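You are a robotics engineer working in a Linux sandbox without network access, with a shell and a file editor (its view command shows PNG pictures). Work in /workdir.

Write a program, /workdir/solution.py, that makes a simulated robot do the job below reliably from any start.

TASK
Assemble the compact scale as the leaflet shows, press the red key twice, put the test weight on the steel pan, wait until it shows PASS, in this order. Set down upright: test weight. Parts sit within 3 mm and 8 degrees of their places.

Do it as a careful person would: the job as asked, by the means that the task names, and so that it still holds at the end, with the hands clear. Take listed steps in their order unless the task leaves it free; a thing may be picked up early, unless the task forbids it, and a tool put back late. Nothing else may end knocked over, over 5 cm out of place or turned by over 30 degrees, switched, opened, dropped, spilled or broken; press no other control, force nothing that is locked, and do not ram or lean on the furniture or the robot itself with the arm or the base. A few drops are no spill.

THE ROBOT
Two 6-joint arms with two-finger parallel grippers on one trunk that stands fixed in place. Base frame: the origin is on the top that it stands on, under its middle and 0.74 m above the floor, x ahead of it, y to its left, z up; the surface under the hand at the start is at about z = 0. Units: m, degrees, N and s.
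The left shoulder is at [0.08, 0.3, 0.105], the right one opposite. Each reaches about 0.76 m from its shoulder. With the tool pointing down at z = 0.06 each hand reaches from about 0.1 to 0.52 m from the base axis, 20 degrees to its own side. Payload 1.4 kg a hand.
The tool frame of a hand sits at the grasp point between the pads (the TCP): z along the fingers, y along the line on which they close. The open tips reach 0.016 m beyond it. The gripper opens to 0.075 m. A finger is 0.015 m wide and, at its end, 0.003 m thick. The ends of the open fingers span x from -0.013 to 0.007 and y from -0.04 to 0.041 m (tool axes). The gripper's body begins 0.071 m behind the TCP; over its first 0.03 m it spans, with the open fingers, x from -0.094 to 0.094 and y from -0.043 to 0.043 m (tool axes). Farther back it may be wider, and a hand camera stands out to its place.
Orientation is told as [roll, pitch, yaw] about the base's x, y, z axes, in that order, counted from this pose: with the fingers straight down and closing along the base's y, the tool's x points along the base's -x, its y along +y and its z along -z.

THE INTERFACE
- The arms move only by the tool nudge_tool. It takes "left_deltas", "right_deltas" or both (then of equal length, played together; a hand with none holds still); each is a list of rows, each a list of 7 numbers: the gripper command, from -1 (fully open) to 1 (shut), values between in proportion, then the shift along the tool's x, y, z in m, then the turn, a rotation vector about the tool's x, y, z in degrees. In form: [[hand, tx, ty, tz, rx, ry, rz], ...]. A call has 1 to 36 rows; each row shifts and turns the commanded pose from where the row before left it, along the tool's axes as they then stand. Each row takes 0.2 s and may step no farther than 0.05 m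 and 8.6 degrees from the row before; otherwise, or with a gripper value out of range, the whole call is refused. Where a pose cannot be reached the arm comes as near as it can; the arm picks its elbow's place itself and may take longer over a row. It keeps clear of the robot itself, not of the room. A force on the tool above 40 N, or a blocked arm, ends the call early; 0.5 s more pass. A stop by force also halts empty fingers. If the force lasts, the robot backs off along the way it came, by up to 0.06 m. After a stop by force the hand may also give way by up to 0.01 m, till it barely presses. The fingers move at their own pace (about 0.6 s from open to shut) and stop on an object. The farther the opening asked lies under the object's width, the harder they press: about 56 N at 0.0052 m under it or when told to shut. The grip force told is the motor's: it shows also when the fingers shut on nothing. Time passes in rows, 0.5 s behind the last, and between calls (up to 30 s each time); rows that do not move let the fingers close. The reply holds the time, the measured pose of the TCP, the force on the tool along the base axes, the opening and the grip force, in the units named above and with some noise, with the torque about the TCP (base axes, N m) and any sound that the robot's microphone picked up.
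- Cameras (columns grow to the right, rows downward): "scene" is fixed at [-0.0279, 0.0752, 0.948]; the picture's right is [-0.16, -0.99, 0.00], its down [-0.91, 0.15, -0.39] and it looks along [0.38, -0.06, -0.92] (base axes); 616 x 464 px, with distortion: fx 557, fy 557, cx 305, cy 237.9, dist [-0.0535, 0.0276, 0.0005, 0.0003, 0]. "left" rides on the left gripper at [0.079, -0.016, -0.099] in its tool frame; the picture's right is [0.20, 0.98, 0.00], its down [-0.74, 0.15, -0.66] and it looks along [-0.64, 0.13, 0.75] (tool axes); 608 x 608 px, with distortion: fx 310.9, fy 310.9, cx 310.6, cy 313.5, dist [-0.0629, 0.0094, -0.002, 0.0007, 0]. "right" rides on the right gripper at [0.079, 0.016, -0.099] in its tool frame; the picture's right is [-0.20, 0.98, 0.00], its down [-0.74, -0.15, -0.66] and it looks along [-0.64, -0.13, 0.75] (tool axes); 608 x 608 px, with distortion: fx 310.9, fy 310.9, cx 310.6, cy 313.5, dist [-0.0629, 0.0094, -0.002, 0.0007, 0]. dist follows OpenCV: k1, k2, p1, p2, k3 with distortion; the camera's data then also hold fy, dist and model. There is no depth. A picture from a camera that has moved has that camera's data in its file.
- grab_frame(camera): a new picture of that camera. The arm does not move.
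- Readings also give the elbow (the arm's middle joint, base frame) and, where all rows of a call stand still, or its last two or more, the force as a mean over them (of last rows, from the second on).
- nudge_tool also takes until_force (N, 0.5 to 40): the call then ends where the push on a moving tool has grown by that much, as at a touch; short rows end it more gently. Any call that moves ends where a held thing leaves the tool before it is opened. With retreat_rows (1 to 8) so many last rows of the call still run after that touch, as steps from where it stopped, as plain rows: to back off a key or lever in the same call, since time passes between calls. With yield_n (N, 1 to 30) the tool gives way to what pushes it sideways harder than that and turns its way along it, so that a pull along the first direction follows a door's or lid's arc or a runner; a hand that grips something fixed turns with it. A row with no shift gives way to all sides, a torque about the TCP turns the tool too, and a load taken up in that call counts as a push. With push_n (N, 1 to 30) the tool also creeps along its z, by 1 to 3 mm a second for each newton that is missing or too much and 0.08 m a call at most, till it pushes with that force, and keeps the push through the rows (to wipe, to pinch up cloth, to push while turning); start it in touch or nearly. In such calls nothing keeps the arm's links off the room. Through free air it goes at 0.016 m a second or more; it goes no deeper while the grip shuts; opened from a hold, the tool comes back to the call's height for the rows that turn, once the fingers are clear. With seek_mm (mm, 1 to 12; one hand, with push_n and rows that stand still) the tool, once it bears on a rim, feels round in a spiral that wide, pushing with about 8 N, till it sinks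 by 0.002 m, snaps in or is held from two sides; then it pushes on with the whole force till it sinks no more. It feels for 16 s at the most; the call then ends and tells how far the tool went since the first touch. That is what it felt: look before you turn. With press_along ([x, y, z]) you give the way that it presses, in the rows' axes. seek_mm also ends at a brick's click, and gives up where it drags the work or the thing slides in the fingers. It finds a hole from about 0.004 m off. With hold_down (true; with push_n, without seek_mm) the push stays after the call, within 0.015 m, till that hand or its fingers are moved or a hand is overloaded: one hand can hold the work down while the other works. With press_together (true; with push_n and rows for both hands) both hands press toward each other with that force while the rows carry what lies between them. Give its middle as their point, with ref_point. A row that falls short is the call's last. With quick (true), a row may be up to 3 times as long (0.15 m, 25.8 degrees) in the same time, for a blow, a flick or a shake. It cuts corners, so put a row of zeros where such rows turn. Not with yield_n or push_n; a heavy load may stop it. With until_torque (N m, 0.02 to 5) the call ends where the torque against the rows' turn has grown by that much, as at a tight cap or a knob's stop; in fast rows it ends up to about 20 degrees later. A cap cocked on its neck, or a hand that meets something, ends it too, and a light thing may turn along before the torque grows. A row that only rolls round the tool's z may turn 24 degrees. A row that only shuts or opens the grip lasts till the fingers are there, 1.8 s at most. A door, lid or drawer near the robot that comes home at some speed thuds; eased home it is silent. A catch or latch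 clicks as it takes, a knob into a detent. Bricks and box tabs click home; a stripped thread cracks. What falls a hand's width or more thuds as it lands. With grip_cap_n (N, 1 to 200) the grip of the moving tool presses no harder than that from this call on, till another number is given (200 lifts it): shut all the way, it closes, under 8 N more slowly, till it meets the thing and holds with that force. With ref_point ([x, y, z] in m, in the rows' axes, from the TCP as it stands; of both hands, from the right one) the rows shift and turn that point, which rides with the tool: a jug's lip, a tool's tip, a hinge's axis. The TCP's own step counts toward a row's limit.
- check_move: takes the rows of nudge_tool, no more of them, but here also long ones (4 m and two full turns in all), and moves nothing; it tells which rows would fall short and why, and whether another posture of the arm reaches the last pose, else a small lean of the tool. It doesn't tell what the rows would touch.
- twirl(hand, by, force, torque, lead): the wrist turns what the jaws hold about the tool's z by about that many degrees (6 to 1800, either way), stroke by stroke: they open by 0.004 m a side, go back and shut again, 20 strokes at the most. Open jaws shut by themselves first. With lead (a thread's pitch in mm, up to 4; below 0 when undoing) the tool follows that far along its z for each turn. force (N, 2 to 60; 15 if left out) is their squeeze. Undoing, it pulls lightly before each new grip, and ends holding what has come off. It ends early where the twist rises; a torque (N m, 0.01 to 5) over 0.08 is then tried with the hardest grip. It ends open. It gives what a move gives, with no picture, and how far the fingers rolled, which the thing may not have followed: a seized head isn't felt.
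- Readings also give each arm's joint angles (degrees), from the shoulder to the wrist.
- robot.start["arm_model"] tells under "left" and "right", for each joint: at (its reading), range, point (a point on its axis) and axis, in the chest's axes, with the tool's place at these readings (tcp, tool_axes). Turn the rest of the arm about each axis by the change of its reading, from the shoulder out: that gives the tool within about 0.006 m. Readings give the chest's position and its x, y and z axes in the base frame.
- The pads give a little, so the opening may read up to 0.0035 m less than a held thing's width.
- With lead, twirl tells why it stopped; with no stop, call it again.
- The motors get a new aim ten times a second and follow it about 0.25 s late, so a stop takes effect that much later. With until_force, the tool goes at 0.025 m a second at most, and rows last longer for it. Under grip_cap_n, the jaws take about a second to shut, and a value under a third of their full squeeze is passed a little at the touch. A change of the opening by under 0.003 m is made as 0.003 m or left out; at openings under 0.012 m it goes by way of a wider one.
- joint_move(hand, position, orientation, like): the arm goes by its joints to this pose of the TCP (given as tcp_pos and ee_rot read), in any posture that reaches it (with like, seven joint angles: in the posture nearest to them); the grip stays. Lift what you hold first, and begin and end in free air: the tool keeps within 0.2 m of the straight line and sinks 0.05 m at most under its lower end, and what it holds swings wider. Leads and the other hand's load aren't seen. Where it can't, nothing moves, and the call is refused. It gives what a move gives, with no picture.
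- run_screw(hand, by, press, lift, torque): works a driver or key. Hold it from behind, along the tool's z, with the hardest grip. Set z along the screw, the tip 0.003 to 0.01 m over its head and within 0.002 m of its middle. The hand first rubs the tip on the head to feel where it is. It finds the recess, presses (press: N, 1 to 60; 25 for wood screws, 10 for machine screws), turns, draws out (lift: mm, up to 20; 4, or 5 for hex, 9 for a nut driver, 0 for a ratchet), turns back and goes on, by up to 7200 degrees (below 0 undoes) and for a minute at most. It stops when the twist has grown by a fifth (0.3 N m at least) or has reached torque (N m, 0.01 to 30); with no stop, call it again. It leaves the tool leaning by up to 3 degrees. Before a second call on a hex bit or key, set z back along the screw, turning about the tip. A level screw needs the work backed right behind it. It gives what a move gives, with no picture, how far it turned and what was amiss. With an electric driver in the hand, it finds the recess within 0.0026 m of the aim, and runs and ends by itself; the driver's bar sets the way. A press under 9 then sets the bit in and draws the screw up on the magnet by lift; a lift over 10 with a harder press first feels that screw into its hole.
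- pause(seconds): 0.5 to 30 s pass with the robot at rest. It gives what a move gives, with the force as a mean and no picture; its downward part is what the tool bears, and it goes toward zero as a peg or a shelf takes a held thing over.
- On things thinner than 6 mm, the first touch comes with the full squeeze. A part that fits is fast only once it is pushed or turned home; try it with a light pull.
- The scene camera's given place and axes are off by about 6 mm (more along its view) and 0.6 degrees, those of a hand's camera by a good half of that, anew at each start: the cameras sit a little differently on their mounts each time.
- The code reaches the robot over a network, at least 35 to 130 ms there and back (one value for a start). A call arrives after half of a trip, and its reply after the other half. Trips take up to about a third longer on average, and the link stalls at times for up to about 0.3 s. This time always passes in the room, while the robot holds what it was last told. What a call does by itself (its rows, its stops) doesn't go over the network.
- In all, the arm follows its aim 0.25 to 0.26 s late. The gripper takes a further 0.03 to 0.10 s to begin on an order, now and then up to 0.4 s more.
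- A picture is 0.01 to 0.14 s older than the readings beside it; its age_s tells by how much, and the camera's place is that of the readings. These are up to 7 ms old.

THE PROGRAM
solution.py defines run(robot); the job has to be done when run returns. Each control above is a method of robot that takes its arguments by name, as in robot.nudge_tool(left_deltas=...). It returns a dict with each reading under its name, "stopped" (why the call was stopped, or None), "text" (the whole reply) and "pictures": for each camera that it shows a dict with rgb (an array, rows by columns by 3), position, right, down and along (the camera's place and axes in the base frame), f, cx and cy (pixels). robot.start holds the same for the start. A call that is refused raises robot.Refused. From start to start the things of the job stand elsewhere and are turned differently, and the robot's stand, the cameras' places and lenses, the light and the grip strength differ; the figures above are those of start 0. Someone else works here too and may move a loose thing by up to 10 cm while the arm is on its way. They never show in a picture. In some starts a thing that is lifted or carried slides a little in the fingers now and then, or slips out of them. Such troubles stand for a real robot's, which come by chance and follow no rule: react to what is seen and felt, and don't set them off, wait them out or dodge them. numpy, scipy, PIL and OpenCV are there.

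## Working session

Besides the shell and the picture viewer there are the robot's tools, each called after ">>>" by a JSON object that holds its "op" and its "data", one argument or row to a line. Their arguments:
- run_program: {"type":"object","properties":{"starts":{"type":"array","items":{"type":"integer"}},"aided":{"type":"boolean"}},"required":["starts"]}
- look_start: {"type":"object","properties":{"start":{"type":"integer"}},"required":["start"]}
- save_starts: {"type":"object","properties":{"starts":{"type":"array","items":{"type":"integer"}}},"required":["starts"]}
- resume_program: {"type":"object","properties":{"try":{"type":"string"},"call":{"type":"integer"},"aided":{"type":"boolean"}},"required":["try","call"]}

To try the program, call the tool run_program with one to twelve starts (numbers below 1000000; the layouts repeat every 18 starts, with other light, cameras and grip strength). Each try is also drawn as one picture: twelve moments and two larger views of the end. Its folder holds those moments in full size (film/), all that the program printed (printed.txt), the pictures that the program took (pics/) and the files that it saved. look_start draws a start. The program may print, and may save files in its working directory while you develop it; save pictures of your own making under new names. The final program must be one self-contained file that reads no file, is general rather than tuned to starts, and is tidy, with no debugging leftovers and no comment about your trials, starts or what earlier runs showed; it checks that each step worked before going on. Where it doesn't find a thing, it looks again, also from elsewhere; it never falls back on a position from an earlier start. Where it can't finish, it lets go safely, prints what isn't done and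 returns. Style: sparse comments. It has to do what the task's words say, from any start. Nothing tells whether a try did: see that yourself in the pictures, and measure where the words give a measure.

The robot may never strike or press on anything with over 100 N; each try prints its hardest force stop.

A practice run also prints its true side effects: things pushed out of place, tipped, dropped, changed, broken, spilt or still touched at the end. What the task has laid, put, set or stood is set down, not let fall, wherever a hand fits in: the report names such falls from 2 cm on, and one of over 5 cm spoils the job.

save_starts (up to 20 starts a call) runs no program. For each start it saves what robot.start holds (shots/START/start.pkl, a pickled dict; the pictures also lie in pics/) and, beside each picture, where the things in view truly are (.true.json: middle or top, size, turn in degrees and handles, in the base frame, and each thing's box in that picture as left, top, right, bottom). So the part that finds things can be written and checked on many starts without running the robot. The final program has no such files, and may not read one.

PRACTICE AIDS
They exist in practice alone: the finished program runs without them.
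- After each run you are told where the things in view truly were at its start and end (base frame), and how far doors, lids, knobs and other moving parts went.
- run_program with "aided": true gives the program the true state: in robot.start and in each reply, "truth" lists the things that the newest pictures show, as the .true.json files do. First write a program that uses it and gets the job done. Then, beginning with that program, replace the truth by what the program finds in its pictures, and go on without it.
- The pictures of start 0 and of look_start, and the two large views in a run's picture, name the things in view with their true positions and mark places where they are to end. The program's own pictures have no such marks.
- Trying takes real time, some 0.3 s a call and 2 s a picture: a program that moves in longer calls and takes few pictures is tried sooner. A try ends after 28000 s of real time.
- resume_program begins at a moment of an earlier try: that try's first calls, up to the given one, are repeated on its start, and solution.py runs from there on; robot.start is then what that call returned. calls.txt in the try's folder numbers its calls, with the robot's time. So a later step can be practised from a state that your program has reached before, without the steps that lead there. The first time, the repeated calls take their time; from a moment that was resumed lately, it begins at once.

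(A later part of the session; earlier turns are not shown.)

View /workdir/v/a.png

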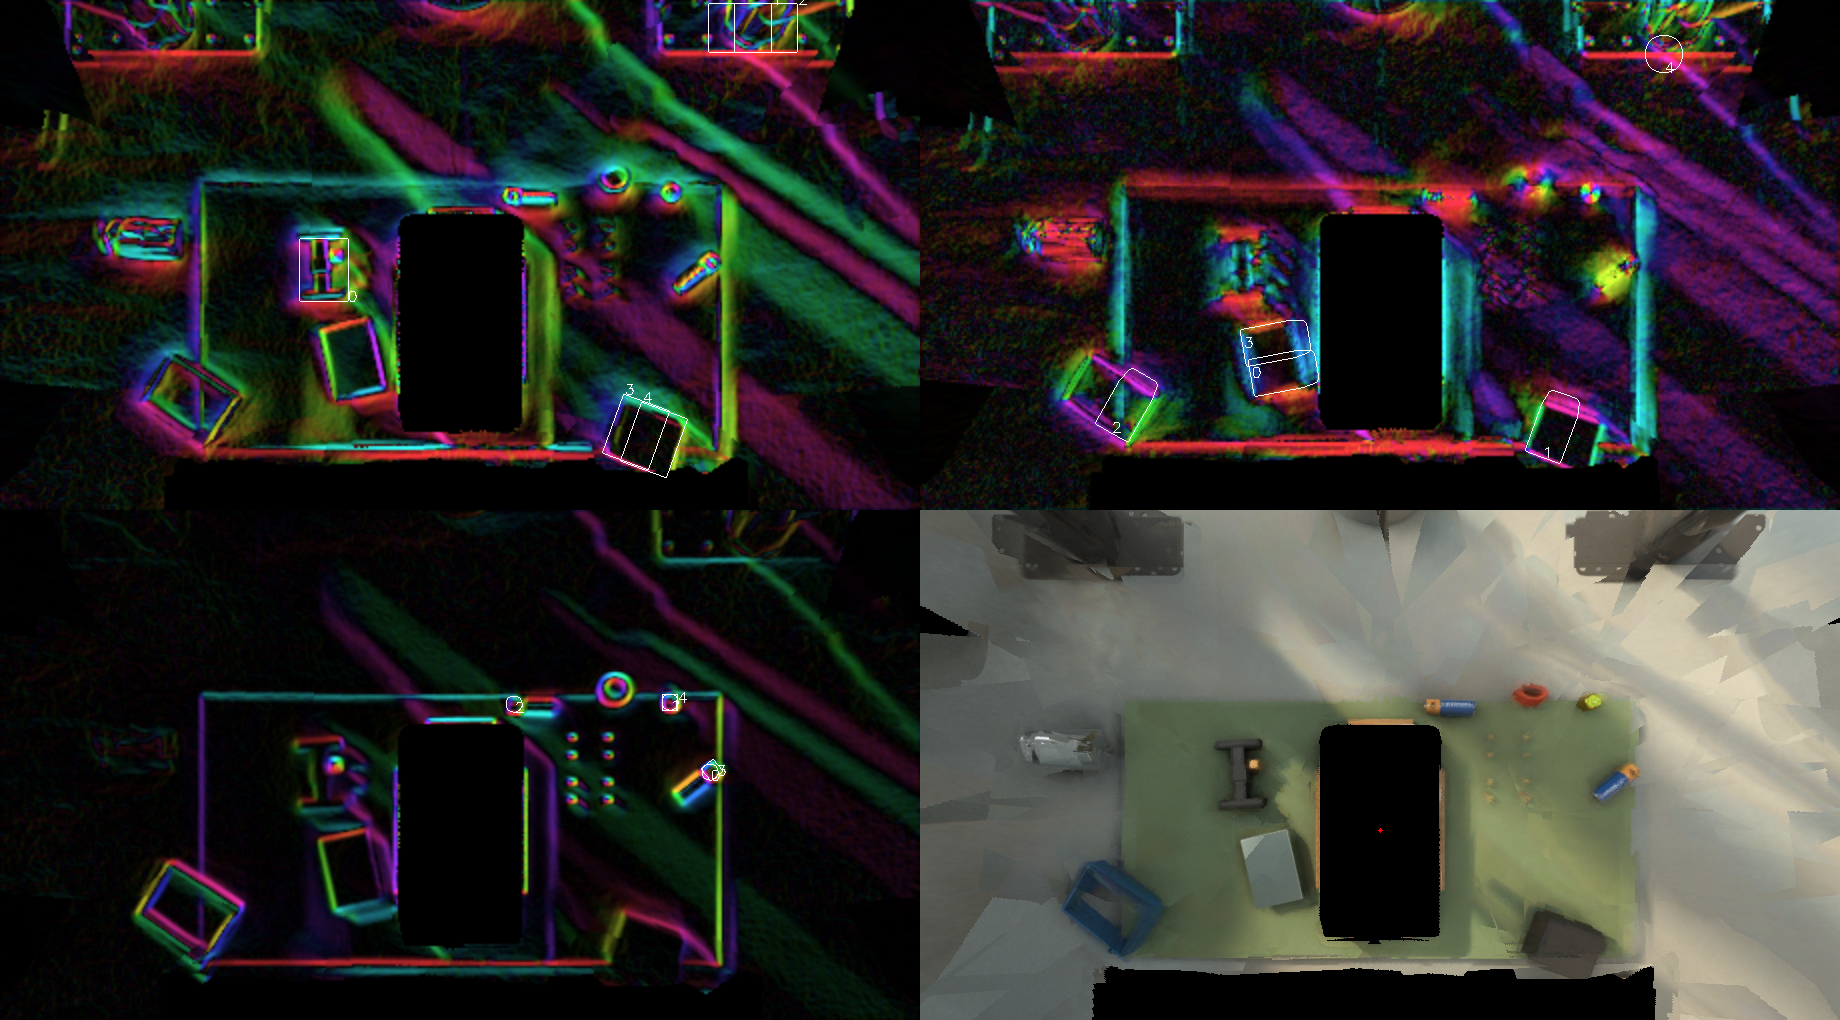

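```bash
cd /workdir; ls; ls src dev; wc -l src/*; cat src/p1_geom.py src/p2_kin.py src/p3_vision.py
```

```text
dev
pics
runs
shots
solution.py
src
start0
v
dev:
__pycache__
an1.py
an2.py
an3.py
an4.py
an5.py
ba0.pkl
cal.pkl
cam.py
crop.py
d1.py
d2.py
dv.py
ex.py
ex2.py
fit.py
g1.py
g2.py
g3.py
g4.py
g5.py
g6.py
kin.py
lay.py
load.py
mont.py
pba.py
scale_ba.py
sv.pkl
t1.py

src:
p1_geom.py
p2_kin.py
p3_vision.py
p4_models.py
p5_arm.py
p6_terrain.py
p7_find.py
  110 src/p1_geom.py
   67 src/p2_kin.py
  199 src/p3_vision.py
  135 src/p4_models.py
  160 src/p5_arm.py
   96 src/p6_terrain.py
  107 src/p7_find.py
  874 total
import copy
import itertools
from collections import namedtuple

import cv2
import numpy as np
from scipy.spatial.transform import Rotation

MM = 1e-3
DEG = np.pi / 180
X, Y, Z = np.eye(3)
DOWN = np.diag([-1.0, 1.0, -1.0])
SIDES = ("left", "right")


class Failed(Exception):
    """A step did not work."""


# ---------------------------------------------------------------- geometry

def rot(vector):
    return cv2.Rodrigues(np.asarray(vector, float))[0]


def rotvec(R):
    return Rotation.from_matrix(R).as_rotvec()


def pose(R=np.eye(3), t=(0, 0, 0)):
    M = np.eye(4)
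    M[:3, :3], M[:3, 3] = R, t
    return M


def shift(t):
    return pose(t=t)


def turn(vector):
    return pose(rot(vector))


def inv(M):
    return pose(M[:3, :3].T, -M[:3, :3].T @ M[:3, 3])


def move(M, points):
    return np.asarray(points) @ M[:3, :3].T + M[:3, 3]


def exp(d):
    return pose(rot(d[:3]), d[3:])


def log(M):
    return np.r_[rotvec(M[:3, :3]), M[:3, 3]]


def adjoint(M):
    """Takes a twist [turn, shift] from the frame M to its parent."""
    R = M[:3, :3]
    return np.block([[R, np.zeros((3, 3))], [np.cross(M[:3, 3], R.T).T, R]])


def spread(degrees, millimetres):
    """Covariance of a twist."""
    return np.diag(np.r_[np.ones(3) * degrees * DEG, np.ones(3) * millimetres * MM] ** 2)


def unit(v):
    return v / (np.linalg.norm(v, axis=-1, keepdims=True) + 1e-12)


def norm(v):
    return np.linalg.norm(v, axis=-1)


def wrap(angle):
    return (angle + np.pi) % (2 * np.pi) - np.pi


def aligning(a, b):
    """The smallest rotation that takes direction a to direction b."""
    axis = np.cross(a, b)
    return rot(unit(axis) * np.arctan2(norm(axis), a @ b))


def rectangle(x, y, a, b, r=0.0):
    signs = [(1, 1), (-1, 1), (-1, -1), (1, -1)]
    arc = np.linspace(0, np.pi / 2, 5 if r else 1)
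    return np.array([[x + sx * (a - r) + r * np.cos(t + k * np.pi / 2),
                      y + sy * (b - r) + r * np.sin(t + k * np.pi / 2)]
                     for k, (sx, sy) in enumerate(signs) for t in arc])


def circle(r, n=36):
    t = np.arange(n) * 2 * np.pi / n
    return r * np.c_[np.cos(t), np.sin(t)]


def solid(outline, *heights):
    """Corners in metres of a prism that is given in millimetres."""
    return np.vstack([np.c_[outline, np.full(len(outline), z)] for z in heights]) * MM


def lathe(*profile):
    """Corners of a round solid; its profile is pairs of radius and height in millimetres."""
    return np.vstack([solid(circle(r), z) for r, z in profile])

# ---------------------------------------------------------------- kinematics

class Chain:
    """Closed-form kinematics of one arm. Joint angles are in radians."""

    def __init__(self, model, chest):
        used = [0, 1, 3, 4, 5, 6]
        self.low, self.high = np.array(model["range"])[used].T * DEG
        self.home = np.array(model["at"])[used] * DEG
        self.points = np.array(model["point"])[used] + chest
        self.axes = unit(np.array(model["axis"])[used])
        self.tool = pose(Rotation.from_matrix(np.array(model["tool_axes"]).T).as_matrix(), model["tcp"] + chest)
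        straight = self.home * [0, 1, 1, 1, 0, 0] + [0, 0, 0, 0, np.pi / 2, 0]
        self.tool, self.points, self.axes = self.frames(straight)
        self.home = straight
        self.signs = np.sign([self.axes[0, 2], self.axes[4, 0], self.axes[5, 2]])
        wrist = self.points[5] + self.axes[5] * ((self.points[4] - self.points[5]) @ self.axes[5])
        self.wrist = move(inv(self.tool), wrist)
        flat = (np.vstack([self.points[:4], wrist]) @ [1, 0, 1j])
        self.shoulder = flat[1] - flat[0].real
        self.links = np.diff(flat[1:])
        self.pitch = np.arctan2(-self.tool[0, 2], -self.tool[2, 2])

    def frames(self, q):
        M, points, axes = np.eye(4), [], []
        for point, axis, angle in zip(self.points, self.axes, q - self.home):
            points.append(move(M, point))
            axes.append(M[:3, :3] @ axis)
            R = rot(axis * angle)
            M = M @ pose(R, point - R @ point)
        return M @ self.tool, np.array(points), np.array(axes)

    def forward(self, q):
        return self.frames(q)[0]

    def jacobian(self, q):
        """Turn and shift of the tool in base axes for each joint."""
        M, points, axes = self.frames(q)
        return np.vstack([axes.T, np.cross(axes, M[:3, 3] - points).T])

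    def solve(self, M):
        """Joint angles for one pose or an array of poses; NaN beyond reach."""
        R = M[..., :3, :3]
        wrist = M[..., :3, 3] + R @ self.wrist
        ground = (wrist - self.points[0]) @ [1, 1j, 0]
        heading = np.angle(ground)
        level = (R[..., 0, :] + 1j * R[..., 1, :]) * np.exp(-1j * heading)[..., None]
        pitch = np.arctan2(-level[..., 2].real, -R[..., 2, 2])
        side = np.arcsin(np.clip(level[..., 2].imag, -1, 1))
        ahead = level.real * np.cos(pitch)[..., None] - R[..., 2, :] * np.sin(pitch)[..., None]
        roll = np.arctan2(-ahead[..., 1], -ahead[..., 0])
        total = pitch - self.pitch
        upper, fore, last = self.links
        reach = np.abs(ground) + 1j * wrist[..., 2] - self.shoulder - last * np.exp(-1j * total)
        cosine = (np.abs(reach) ** 2 - abs(upper) ** 2 - abs(fore) ** 2) / (2 * abs(upper) * abs(fore))
        bend = np.arccos(np.where(np.abs(cosine) < 1, cosine, np.nan))
        second = bend + np.angle(fore / upper)
        first = np.angle((upper + fore * np.exp(-1j * second)) * np.conj(reach))
        change = [heading * self.signs[0], first, second, total - first - second,
                  side * self.signs[1], roll * self.signs[2]]
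        return self.home + np.stack(change, -1)

    def margin(self, q):
        """Distance to the nearest joint limit."""
        return np.nan_to_num(np.minimum(q - self.low, self.high - q).min(-1), nan=-1.0)



# ---------------------------------------------------------------- vision

# Colour weights: the inside of an outline is higher in this channel than its outside.
LIGHT = np.array([0.33, 0.34, 0.33])
BLUE = np.array([-0.7, 0.0, 0.7])
RED = np.array([0.7, -0.35, -0.35])
YELLOW = np.array([0.35, 0.35, -0.7])
DARK = np.array([-0.2, -0.7, -0.1])
GREEN = np.array([-0.8, 1.6, -0.8])
LIME = np.array([-0.6, 0.9, -0.3])
ANY = np.zeros(3)

Edges = namedtuple("Edges", "points pixels normals colours")
Fit = namedtuple("Fit", "pose score count information")


class Shape:
    """Convex solids that form one silhouette, or lie in layers, and convex marks that face up."""

    def __init__(self, solids, marks=(), layered=False):
        self.solids, self.marks, self.layered = list(solids), list(marks), layered


class View:
    """A picture, the camera's pose and the pixels that are known to be covered."""

    def __init__(self, picture):
        self.image = picture["rgb"].astype(np.float32)
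        self.size = np.array(self.image.shape[1::-1])
        self.focal = np.array([picture["f"], picture.get("fy", picture["f"])])
        self.centre = np.array([picture["cx"], picture["cy"]])
        self.dist = np.array(picture.get("dist", np.zeros(5)), float)
        axes = np.array([picture["right"], picture["down"], picture["along"]]).T
        self.pose = pose(Rotation.from_matrix(axes).as_matrix(), picture["position"])
        self.covered = np.zeros(self.image.shape[:2], np.uint8)

    def flatten(self, points):
        local = move(inv(self.pose), points)
        depth = np.maximum(local[..., 2:], 0.01)
        return local[..., :2] / depth, depth[..., 0]

    def ahead(self, corners, M):
        """The part of a convex solid at pose M that lies in front of the camera."""
        depth = move(inv(self.pose) @ M, corners)[:, 2] - 0.02
        front, back = depth > 0, depth <= 0
        if front.all() or back.all():
            return corners
        share = (depth[front, None] / (depth[front, None] - depth[back]))[..., None]
        return np.vstack([corners[front], *(corners[front, None] * (1 - share) + corners[back] * share)])

    def distort(self, flat):
        k1, k2, p1, p2, k3 = self.dist
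        x, y = flat[..., 0], flat[..., 1]
        r = np.minimum(x * x + y * y, 3.0)
        gain = 1 + r * (k1 + r * (k2 + r * k3))
        bent = [x * gain + 2 * p1 * x * y + p2 * (r + 2 * x * x), y * gain + p1 * (r + 2 * y * y) + 2 * p2 * x * y]
        return np.stack(bent, -1) * self.focal + self.centre

    def project(self, points):
        return self.distort(self.flatten(points)[0])

    def shows(self, pixels):
        inside = ((pixels > 3) & (pixels < self.size - 4)).all(-1)
        index = np.clip(pixels, 0, self.size - 1).round().astype(int)
        return inside & (self.covered[index[..., 1], index[..., 0]] == 0)

    def sample(self, pixels, image=None):
        return cv2.remap(self.image if image is None else image, pixels.astype(np.float32), None,
                         cv2.INTER_LINEAR, borderMode=cv2.BORDER_REPLICATE)

    def without(self, solids, border=3):
        """This view with the given convex solids covered."""
        other = copy.copy(self)
        other.covered = self.covered.copy()
        for corners in solids:
            flat, depth = self.flatten(self.ahead(corners, np.eye(4)))
            if depth.max() > 0.02:
                hull = cv2.convexHull(np.clip(flat, -4, 4).astype(np.float32))[:, 0]
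                rim = np.linspace(hull, np.roll(hull, -1, 0), 6, axis=1).reshape(-1, 2)
                rim = [self.distort(rim).round().astype(np.int32)]
                cv2.fillPoly(other.covered, rim, 1)
                cv2.polylines(other.covered, rim, True, 1, 2 * border + 1)
        return other

    def edges(self, shape, M, step=3.0):
        """Evenly spaced points on the visible outlines of a shape at pose M."""
        eye = move(inv(M), self.pose[:3, 3])
        pieces = shape.solids + [mark for mark in shape.marks if eye[2] > mark[0][:, 2].max()]
        ends, sides = [], []
        for corners, _ in pieces:
            corners = self.ahead(corners, M)
            flat, depth = self.flatten(move(M, corners))
            hull = cv2.convexHull((flat * 300).astype(np.float32), returnPoints=False)[:, 0]
            ends.append(np.c_[corners / depth[:, None], 1 / depth, flat][hull])
            sides.append(len(hull))
        first, last = np.vstack(ends), np.vstack([np.roll(e, -1, 0) for e in ends])
        owner = np.repeat(np.arange(len(pieces)), sides)
        along = (last - first)[:, 4:]
        outward = unit(along[:, ::-1] * [1, -1])
        run = np.r_[0, np.cumsum(norm(along) * self.focal[0])]
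        at = np.arange(step / 2, run[-1], step)
        side = np.searchsorted(run, at, "right") - 1
        mixed = first[side] + (last - first)[side] * ((at - run[side]) / np.diff(run)[side])[:, None]
        flat = mixed[:, 4:]
        pixels = self.distort(flat)
        keep = self.shows(pixels) & (mixed[:, 3] < 40) & (norm(flat) < 1.6)
        if len(shape.solids) > 1:
            beyond = (flat + outward[side] * 1.5 / self.focal[0]) @ outward.T - (first[:, 4:] * outward).sum(1)
            inside = np.maximum.reduceat(beyond, np.r_[0, np.cumsum(sides)[:-1]], 1)[:, :len(shape.solids)] < 0
            if shape.layered:
                inside &= np.arange(len(shape.solids)) > owner[side, None]
            keep &= ~inside.any(1) | (owner[side] >= len(shape.solids))
        tangent = self.distort(flat + 1e-4 * unit(along)[side]) - pixels
        colours = np.array([colour for _, colour in pieces])[owner[side]]
        found = mixed[:, :3] / mixed[:, 3:4], pixels, unit(tangent[:, ::-1] * [1, -1]), colours
        return Edges(*[a[keep] for a in found])

    def search(self, edges, radius):
        """Distance along each normal to the likeliest edge, and that edge's contrast."""
        steps = np.arange(-radius - 1.5, radius + 1.6, 0.5)
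        line = edges.pixels[:, None] + steps[:, None] * edges.normals[:, None]
        aside = edges.normals[:, None, ::-1] * [1, -1]
        profile = (self.sample(line - aside) + self.sample(line) + self.sample(line + aside)) / 3
        fall = contrast((profile[:, :-4] + profile[:, 1:-3] - profile[:, 3:-1] - profile[:, 4:]) / 2, edges.colours)
        steps, left, middle, right = steps[3:-3], fall[:, :-2], fall[:, 1:-1], fall[:, 2:]
        merit = np.sqrt(np.maximum(middle, 0)) * np.exp(-0.5 * (steps / radius) ** 2)
        merit *= (middle >= left) & (middle > right) & self.shows(line[:, 3:-3])
        best = np.arange(len(merit)), merit.argmax(1)
        bend = np.minimum(left[best] - 2 * middle[best] + right[best], -1e-6)
        offset = steps[best[1]] + 0.25 * np.clip((left[best] - right[best]) / bend, -1, 1)
        return offset, np.where(merit[best] > 0, middle[best], 0)

    def slopes(self, edges, M):
        """How far each edge point moves along its normal under a twist of the shape."""
        points = move(M, edges.points)
        change = self.project(points[:, None] + 1e-5 * M[:3, :3].T) - self.project(points)[:, None]
        gradient = (change * edges.normals[:, None]).sum(-1) / 1e-5
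        return np.c_[np.cross(edges.points, gradient), gradient]

    def scan(self, shape, poses, radius, blur=2.0):
        """Slides each pose's outline over the picture; gives (score, pose), best first."""
        soft = cv2.GaussianBlur(self.image, (0, 0), blur)
        falls = [cv2.Sobel(soft, -1, *order) * (-blur / 4) for order in ((1, 0), (0, 1))]
        span = np.arange(0, radius + 1, blur)
        span = np.r_[-span[:0:-1], span]
        slides = np.stack(np.meshgrid(span, span), -1).reshape(-1, 2)
        results = []
        for M in poses:
            edges = self.edges(shape, M)
            if len(edges.points) < 8:
                continue
            edges = Edges(*[a[::len(a) // 120 + 1] for a in edges])
            at = edges.pixels[:, None] + slides
            fall = sum(self.sample(at, f) * n[:, None, None] for f, n in zip(falls, edges.normals.T))
            score = (np.tanh(contrast(fall, edges.colours) / 12) * self.shows(at)).sum(0) / (len(at) + 5)
            J = self.slopes(edges, M)[:, 3:] @ M[:2, :3].T
            d = np.linalg.solve(J.T @ J + np.eye(2), J.T @ edges.normals @ slides[score.argmax()])
            results.append((score.max(), shift([*d, 0]) @ M))
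        return sorted(results, key=lambda result: -result[0])


def contrast(fall, colours):
    signed = np.einsum("nsc,nc->ns", fall, colours)
    blind = ~colours.any(1)
    signed[blind] = norm(fall[blind]) / 2
    return signed


def fit(shape, views, start, doubt, radii=(8, 6, 4, 3, 2, 2), prior=None):
    """Moves a shape onto the edges in the views; doubt is the covariance of the prior pose.

    Where there are several views, each may shift by a pixel or so on its own.
    """
    M, prior, count = start, start if prior is None else prior, len(views)
    stiffness = np.eye(6 + 2 * count) * (2.0 if count > 1 else 1e6)
    stiffness[:6, :6] = np.linalg.inv(doubt)
    shifts = np.zeros((count, 2))
    for radius in radii:
        seen = []
        for k, view in enumerate(views):
            edges = view.edges(shape, M)
            if len(edges.points):
                edges = edges._replace(pixels=edges.pixels + shifts[k])
                J = np.c_[view.slopes(edges, M), np.kron(np.eye(count)[k], edges.normals)]
                seen.append((*view.search(edges, radius), J))
        if not seen:
            return Fit(M, 0.0, 0, np.zeros((6, 6)))
        offset, strength, J = (np.concatenate(a) for a in zip(*seen))
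        pull, d = stiffness @ np.r_[log(inv(M) @ prior), -shifts.ravel()], np.zeros(len(stiffness))
        for softness in (3, 1.5, 1, 1):
            weight = np.clip(strength / 20, 0, 1) / (1 + ((offset - J @ d) * 4 / radius / softness) ** 2)
            weight /= max(1.0, radius / 2) ** 2
            information = (J.T * weight) @ J
            d = np.linalg.solve(information + stiffness, (J.T * weight) @ offset + pull)
        M, shifts = M @ exp(d[:6]), shifts + d[6:].reshape(-1, 2)
    hits = (np.abs(offset - J @ d) < 0.9) & (strength > 5)
    return Fit(M, hits.mean(), int(hits.sum()), information[:6, :6])
```

```bash
cd /workdir; cat src/p4_models.py src/p5_arm.py
```

```text
# ---------------------------------------------------------------- the things of the job
# The world frame has the base's axes and lies on the table under the middle of the scale.

def chamfered(x, y, a, b, low, high, edge):
    return np.vstack([solid(rectangle(x, y, a, b), low, high - edge), solid(rectangle(x, y, a - edge, b - edge), high)])


BOARD, DECK = 9 * MM, 30 * MM
SCALE = Shape([], [
    (solid(rectangle(0, 0, 97.65, 51.66, 2.6), 30), LIGHT),
    *[(solid(rectangle(x, 5.64, 4.96, 9.19), 30), BLUE) for x in (56.5, 79.5)],
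    *[(solid(rectangle(x, -8.4, 4.96, 4.85), 30), -BLUE) for x in (56.5, 79.5)],
    (solid(rectangle(-73.5, 16, 15.4, 28.9, 1.5), 30, 30.6), -LIGHT),
    (solid(rectangle(-73.5, 16, 12.04, 26.05), 30.6), LIGHT + YELLOW),
    (solid(rectangle(-63, -34, 7.46, 12.03, 3), 30.5, 33.5), RED),
    (solid(rectangle(-86, -34, 7.46, 12.03, 3), 30.5, 33.5), -LIGHT),
    *[(chamfered(x, y, 3, 3, 30, 35.3, 1), -LIGHT) for x in (-39, 31) for y in (-23.5, 23.5)],
    *[(solid(rectangle(68, y, 21, 1.57), 30, 42.6), -LIGHT) for y in (-27.19, 27.19)]])

SITE = Shape([], SCALE.marks + [(solid(rectangle(0, 0, 135.25, 260.3), 9), GREEN)])
KEY = np.array([-63, -34, 33.5]) * MM
PEGS = [solid(rectangle(x, y, 2, 2), 9, 18) for x in (-93, -75, -49, -31) for y in (110, 145)]
PEGS += [solid(rectangle(-65, -125, 4.5, 4.5), 9, 23), solid(rectangle(0, 0, 111, 34), 9, 17),
         solid(rectangle(0, 0, 61, 65), 9, 17)]
PLANK = solid(rectangle(0, 0, 135, 260), 0, 9)
BODY = solid(rectangle(0, 0, 103, 57, 8), 9, 30)
FITTINGS = [corners for corners, _ in SCALE.marks[7:]]
FITTINGS += [solid(circle(10) + [-4, 0], 30, 39), solid(rectangle(-4, 0, 4.5, 4.5), 30, 50)]
FITTINGS += [solid(rectangle(x, y, 1.6, 2.2), 30, 38) for x in (47.6, 65.4, 70.6, 88.4) for y in (-18, 18)]
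LEAFLET = [solid(rectangle(300 + z / 5, 0, 152 - z / 5, 290), 0, z + 12) for z in range(0, 265, 12)]



class Kind:
    """A sort of part. Its frame has z along its axis, and starts at its foot (a battery's middle)."""

    def __init__(self, name, shape, holds, turns, force=40, body=None, rests=("standing",)):
        self.name, self.shape, self.force, self.rests = name, shape, force, rests
        self.solids = body or [corners for corners, _ in shape.solids]
        self.corners = np.vstack(self.solids)
        self.middle = (self.corners.max(0) + self.corners.min(0)) / 2
        self.round = turns > 2
        self.twins = np.array([turn(Z * angle) for angle in np.arange(turns) * 2 * np.pi / turns])
        self.grasps, self.widths, self.costs = (np.array(a) for a in zip(*holds))


def holds(across, width, point, pitches, cost=0.0, upward=Z):
    """Grasps that close along `across` with the ends of the pads round the point (mm)."""
    upright = np.c_[np.cross(across, -upward), across, -upward]
    return [(pose(upright @ rot(Y * pitch * DEG), np.array(point) * MM) @ shift(-PAD), width * MM, cost + (pitch / 45) ** 2)
            for pitch in pitches]


def hoop(inner, outer, height, count=12):
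    arcs = circle(1, 3 * count)
    arcs = [np.roll(arcs, -3 * k, 0)[:4] for k in range(count)]
    return [solid(np.vstack([outer * arc, inner * arc[::3]]), 0, height) for arc in arcs]


def painted(colour, solids):
    return Shape([(corners, colour) for corners in solids])


PAD = np.array([0.5, 0, 12.5]) * MM
PITCHES = range(-32, 33, 8)
BATTERY = Kind(
    "battery",
    Shape([(lathe((6.4, -24.4), (7, -23.8), (7, 9.2)), BLUE), (lathe((7, 9.2), (7, 22.9), (6.4, 23.5)), -BLUE)]),
    [hold for across in (X, -X) for hold in holds(across, 14, (0, -0.5, 0), PITCHES, upward=Y)],
    turns=48, body=[lathe((7, -25), (7, 25))], rests=("lying",))
COVER = Kind(
    "battery cover", painted(DARK, [solid(rectangle(0, 0, 31.2, 24.3, 1), 0, 18.3)]),
    holds(Y, 49, (0, 0, 9), PITCHES) + holds(X, 63, (0, 0, 9), PITCHES, 1.0), turns=2)
LEVEL = Kind(
    "bubble level", Shape([(lathe((7.2, 0), (7.6, 0.6), (7.6, 14), (7.1, 14.6)), YELLOW)], [(lathe((6.6, 14.8)), LIME)]),
    holds(Y, 16, (0, 0, 11), PITCHES) + holds(Y, 16, (0, 0, 8), (-64, -56, -48, 48, 56, 64)),
    turns=24, body=[lathe((8, 0), (8, 15))], rests=("standing", "lying"))
SEAL = Kind(
    "dust seal", painted(RED, hoop(11, 15, 8.6)), holds(Y, 30, (0, 0, 5.5), range(-40, 41, 8)), turns=24, force=5)
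GUARD = Kind(
    "pan guard",
    painted(BLUE, [solid(wall, 0, 17.8) for s in (-1, 1)
                   for wall in (rectangle(s * 28.45, 0, 1.35, 41.4), rectangle(0, s * 40.05, 29.8, 1.35))]),
    [hold for y in (0, -10, 10) for hold in holds(X, 60, (0, y, 10), PITCHES, abs(y) / 20)], turns=2, force=25)
SUPPORT = Kind(
    "pan support",
    painted(DARK, [solid(rectangle(0, 0, 7.9, 7.9), 0, 13.6), solid(rectangle(0, 0, 6.2, 30), 5.5, 12.7),
                   *[chamfered(0, y, 22.1, 3.9, 4.5, 13.7, 1.4) for y in (-29.7, 29.7)]]),
    holds(X, 16, (0, 0, 7), PITCHES), turns=2)
PAN = Kind(
    "steel pan", painted(ANY, [solid(rectangle(0, 0, 24.4, 35.9, 0.5), 10)]), holds(X, 49, (0, 0, 8), PITCHES),
    turns=2, force=25, body=[solid(rectangle(0, 0, 24.5, 36), 0, 10)])
WEIGHT = Kind(
    "test weight",
    Shape([(lathe((18, 0), (18.8, 1), (18.8, 49)), ANY), (lathe((18.8, 49), (14.5, 52.5)), ANY),
           (lathe((13.5, 57), (16.4, 60), (16.4, 63.5), (13.3, 66)), ANY)], layered=True),
    holds(Y, 38, (0, 0, 33), PITCHES) + [(shift(G[:3, 2] * 5 * MM) @ G, width, cost) for G, width, cost in
                                         holds(Y, 38, (0, 0, 30), (-64, -58, -52, -46, 46, 52, 58, 64))],
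    turns=24, force=200, rests=("standing", "lying"))

# A finger's sections from its tip up: z, its back edge in x, its front edge, its thickness.
FINGER = np.array([[16, -3.5, 4.5, 2.3], [11, -7, 7, 3.2], [0, -15, 7, 5.3], [-12, -24, 7, 7.6],
                   [-36, -44, 7, 18], [-48, -65, 7, 24], [-58, -94, 7, 29], [-72, -94, 7, 35]])


def finger(width, heights):
    """Corners of one finger's sections at the given heights."""
    back, front, thick = (np.interp(-np.asarray(heights), -FINGER[:, 0], FINGER[:, k]) for k in (1, 2, 3))
    corners = [np.c_[x, y + width / 2 / MM, heights] for x in (back, front) for y in (0 * thick, thick)]
    return np.stack(corners, 1) * MM


def gripper(width):
    """Convex solids of a hand in its tool frame."""
    sections = finger(width, FINGER[:, 0])
    pieces = [sections[a:b].reshape(-1, 3) for a, b in ((0, 4), (3, 5), (4, 8))]
    return pieces + [p * [1, -1, 1] for p in pieces] + [solid(rectangle(-43, 0, 51, 51), -70, -95)]


def skin(width, side):
    """Points all over a hand and its camera, in its tool frame."""
    heights = [16, 13, 10, 6, 2, -3, -8, -14, -21, -28, -36, -43, -50, -58]
    points = []
    for back, outer_back, front, outer_front in finger(width, heights):
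        count = int((front - back)[0] / (3 * MM + (0.016 - back[2]) / 7)) + 2
        points += [np.linspace(back, front, count), np.linspace(outer_back, outer_front, count)]
    points = np.vstack(points)
    camera = 16 if side == "right" else -16
    rest = [solid(rectangle(x, 0, 0, y), -70, -92) for x in (-97, -43, 10) for y in (0, 25, 52, 36 + width / 2 / MM)]
    rest += [solid(circle(r, 8) + [x, y], *z) for r, x, y, z in (
        (33, -44, 0, (-120, -150)), (55, -44, 0, (-170, -200)), (0, 79, camera, (-92,)),
        (20, 81, camera, (-90,)), (32, 86, camera, (-102, -130)))]
    return np.unique(np.vstack([points, points * [1, -1, 1], *rest]), axis=0)


# ---------------------------------------------------------------- one arm

class Arm:
    """Moves an arm in the world frame, and learns its errors from pictures of the scale."""

    STICTION = np.array([0.2, 0.4, 0.4, 0.4, 0.15, 0.3]) * DEG
    STIFFNESS = np.array([80.0, 80.0, 80.0, 10.0, 10.0, 10.0])
    SAG = np.array([0.0, 0.06, 0.08, 0.24, 0.8, 0.0]) * DEG
    BACKLASH = 0.125 * DEG
    OPEN = 75 * MM
    # Doubt about the joint offsets, the camera's mount and the arm's foot.
    DOUBT = np.r_[np.array([0.5, 1, 1, 3, 1.5, 3, 0.3, 0.3, 0.3]) * DEG, np.array([4, 4, 6]) * MM,
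                  np.array([0.8, 0.8, 1.5]) * DEG, np.array([25, 20, 4]) * MM]

    def __init__(self, robot, side, base):
        self.robot, self.side = robot, side
        start = robot.start
        self.chain = Chain(start["arm_model"][side], np.array(start["chest position"]))
        self.foot = base @ shift(self.chain.points[0])
        self.errors = np.zeros(18)
        self.sightings = []
        self.fix = np.eye(4)
        self.slack, self.load, self.opening = 0.0, 0.0, self.OPEN
        self.q = None
        self.read(start)
        self.aim = self.q.copy()
        self.mount = inv(self.chain.forward(self.q)) @ View(start["pictures"][side]).pose

    @property
    def base(self):
        return self.foot @ exp(self.errors[12:]) @ shift(-self.chain.points[0])

    @property
    def camera(self):
        return self.mount @ exp(self.errors[6:12])

    @property
    def tool(self):
        return self.fix @ self.place(self.q + self.play(self.q))

    def play(self, q):
        """What backlash and weight add to the readings q."""
        M, points, axes = self.chain.frames(q)
        lever = move(M, [-0.02, 0, -0.11]) - points + self.load * (M[:3, 3] - points)
        return self.SAG * (np.cross(lever, -9.81 * Z) * axes).sum(1) + np.eye(6)[0] * self.slack

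    def place(self, q):
        return self.base @ self.chain.forward(q + self.errors[:6])

    def joints(self, M):
        """Joint readings that put the tool at the pose or poses M."""
        return self.chain.solve(inv(self.fix @ self.base) @ M) - self.errors[:6]

    def track(self, q):
        if self.q is not None:
            self.slack = np.clip(self.slack - (q - self.q)[0], -self.BACKLASH, self.BACKLASH)
        self.q = q

    def read(self, reply):
        self.reply = reply
        R = Rotation.from_euler("xyz", reply[self.side + "_ee_rot"], degrees=True).as_matrix() @ DOWN
        q = self.chain.solve(pose(R, reply[self.side + "_tcp_pos"]))
        self.track(q if np.isfinite(q).all() else np.delete(reply[self.side + "_joint angles"], 2) * DEG)
        self.width = reply[self.side + "_width"]

    def rows(self, way, pace):
        """Rows that lead from the present aim through the joint angles in way."""
        rows, q = [], self.aim
        M = self.chain.forward(q)
        for goal in way:
            d = log(inv(M) @ self.chain.forward(goal))
            count = int(max(norm(d[3:]) / 0.03, norm(d[:3]) / (6 * DEG), np.abs(goal - q).max() / (6 * DEG)) / pace) + 1
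            for between in np.linspace(q, goal, count + 1)[1:]:
                before, M = M, self.chain.forward(between)
                d = log(inv(before) @ M)
                rows.append([float(a) for a in (1 - 2 * self.opening / self.OPEN, *d[3:], *d[:3] / DEG)])
            q = goal
        return rows

    def allows(self, way):
        """Whether the robot itself is out of the way."""
        rows = self.rows(way, 1.0)
        if len(rows) > 36:
            rows = self.rows(way, len(rows) / max(35 - len(way), 1))
        return "fall short" not in self.robot.check_move(**{self.side + "_deltas": rows[:36]})["text"]

    def run(self, way, pace=1.0, free=True, **options):
        """Goes through the joint angles in way; tells whether nothing ended the move early."""
        rows, expected = self.rows(way, pace), self.q
        for goal in way:
            self.track(expected)
            expected = np.clip(expected, goal - self.STICTION, goal + self.STICTION)
        self.sounds = ""
        for first in range(0, len(rows), 36):
            reply = self.robot.nudge_tool(**{self.side + "_deltas": rows[first:first + 36]}, **options)
            self.sounds += " ".join(str(reply[key]) for key in reply if "sound" in key)
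            if reply["stopped"] or any("out of reach" in key for key in reply):
                self.read(reply)
                self.aim = self.q.copy()
                return False
        self.read(reply)
        # In free air the readings show where the command has really got to.
        self.aim = way[-1] + (self.q - expected if free else 0)
        return True

    def look(self):
        view = View(self.robot.grab_frame(camera=self.side)["pictures"][self.side])
        q = self.chain.solve(view.pose @ inv(self.mount))
        if np.isfinite(q).all():
            self.track(q)
        view.arm, view.joints, view.pose = self, self.q + self.play(self.q), self.tool @ self.camera
        return view.without([move(self.tool, corners) for corners in gripper(self.width)], 4)

    def predict(self, joints):
        """The camera's pose, its twist for each of the arm's errors, and the noise that remains."""
        tool, points, axes = self.chain.frames(joints + self.errors[:6])
        base = self.base
        camera = base @ tool @ self.camera
        J = np.c_[adjoint(base) @ np.vstack([axes.T, np.cross(points, axes).T]), adjoint(camera),
                  adjoint(base @ shift(self.chain.points[0]))]
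        A = adjoint(base @ tool)
        return camera, J, A @ spread(0.07, 0.3) @ A.T

    def calibrate(self):
        """Fits the arm's errors to all sightings of the scale."""
        for _ in range(3):
            normal = np.diag(self.DOUBT ** -2.0)
            pull = -normal @ self.errors
            for joints, camera, doubt in self.sightings:
                predicted, J, noise = self.predict(joints)
                miss, weight = log(camera @ inv(predicted)), np.linalg.inv(doubt + noise)
                if len(self.sightings) > 4:
                    weight /= 1 + miss @ weight @ miss / 40
                normal, pull = normal + J.T @ weight @ J, pull + J.T @ weight @ miss
            self.errors = self.errors + np.linalg.solve(normal, pull)
        self.doubt = np.linalg.inv(normal)

    def register(self, view, covering=()):
        """Finds the scale in a fresh view, and corrects the view and the arm by it."""
        if not self.sightings:
            self.calibrate()
        clear = view.without(covering)
        _, J, noise = self.predict(view.joints)
        doubt = 4 * (J @ self.doubt @ J.T + noise)
        found = fit(SCALE, [clear], np.eye(4), doubt, (5, 4, 3, 2, 2))
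        if found.score < 0.75 and len(self.sightings) < 5:
            guesses = np.random.default_rng(0).multivariate_normal(np.zeros(6), doubt / 3, 100)
            tries = [fit(SCALE, [clear], M, doubt + spread(1, 5), (12, 10, 8, 6, 6, 4, 4, 3, 2, 2))
                     for _, M in clear.scan(SCALE, map(exp, guesses), 45, 3.0)[:4]]
            found = max(tries + [found], key=lambda result: result.score)
        view.score = found.score
        if found.score < (0.75 if len(self.sightings) < 5 else 0.6) or found.count < 60:
            return False
        view.pose = inv(found.pose) @ view.pose
        self.sightings.append((view.joints, view.pose, np.linalg.inv(found.information + np.linalg.inv(spread(3, 10)))))
        self.calibrate()
        self.fix = view.pose @ inv(self.predict(view.joints)[0])
        return True
```

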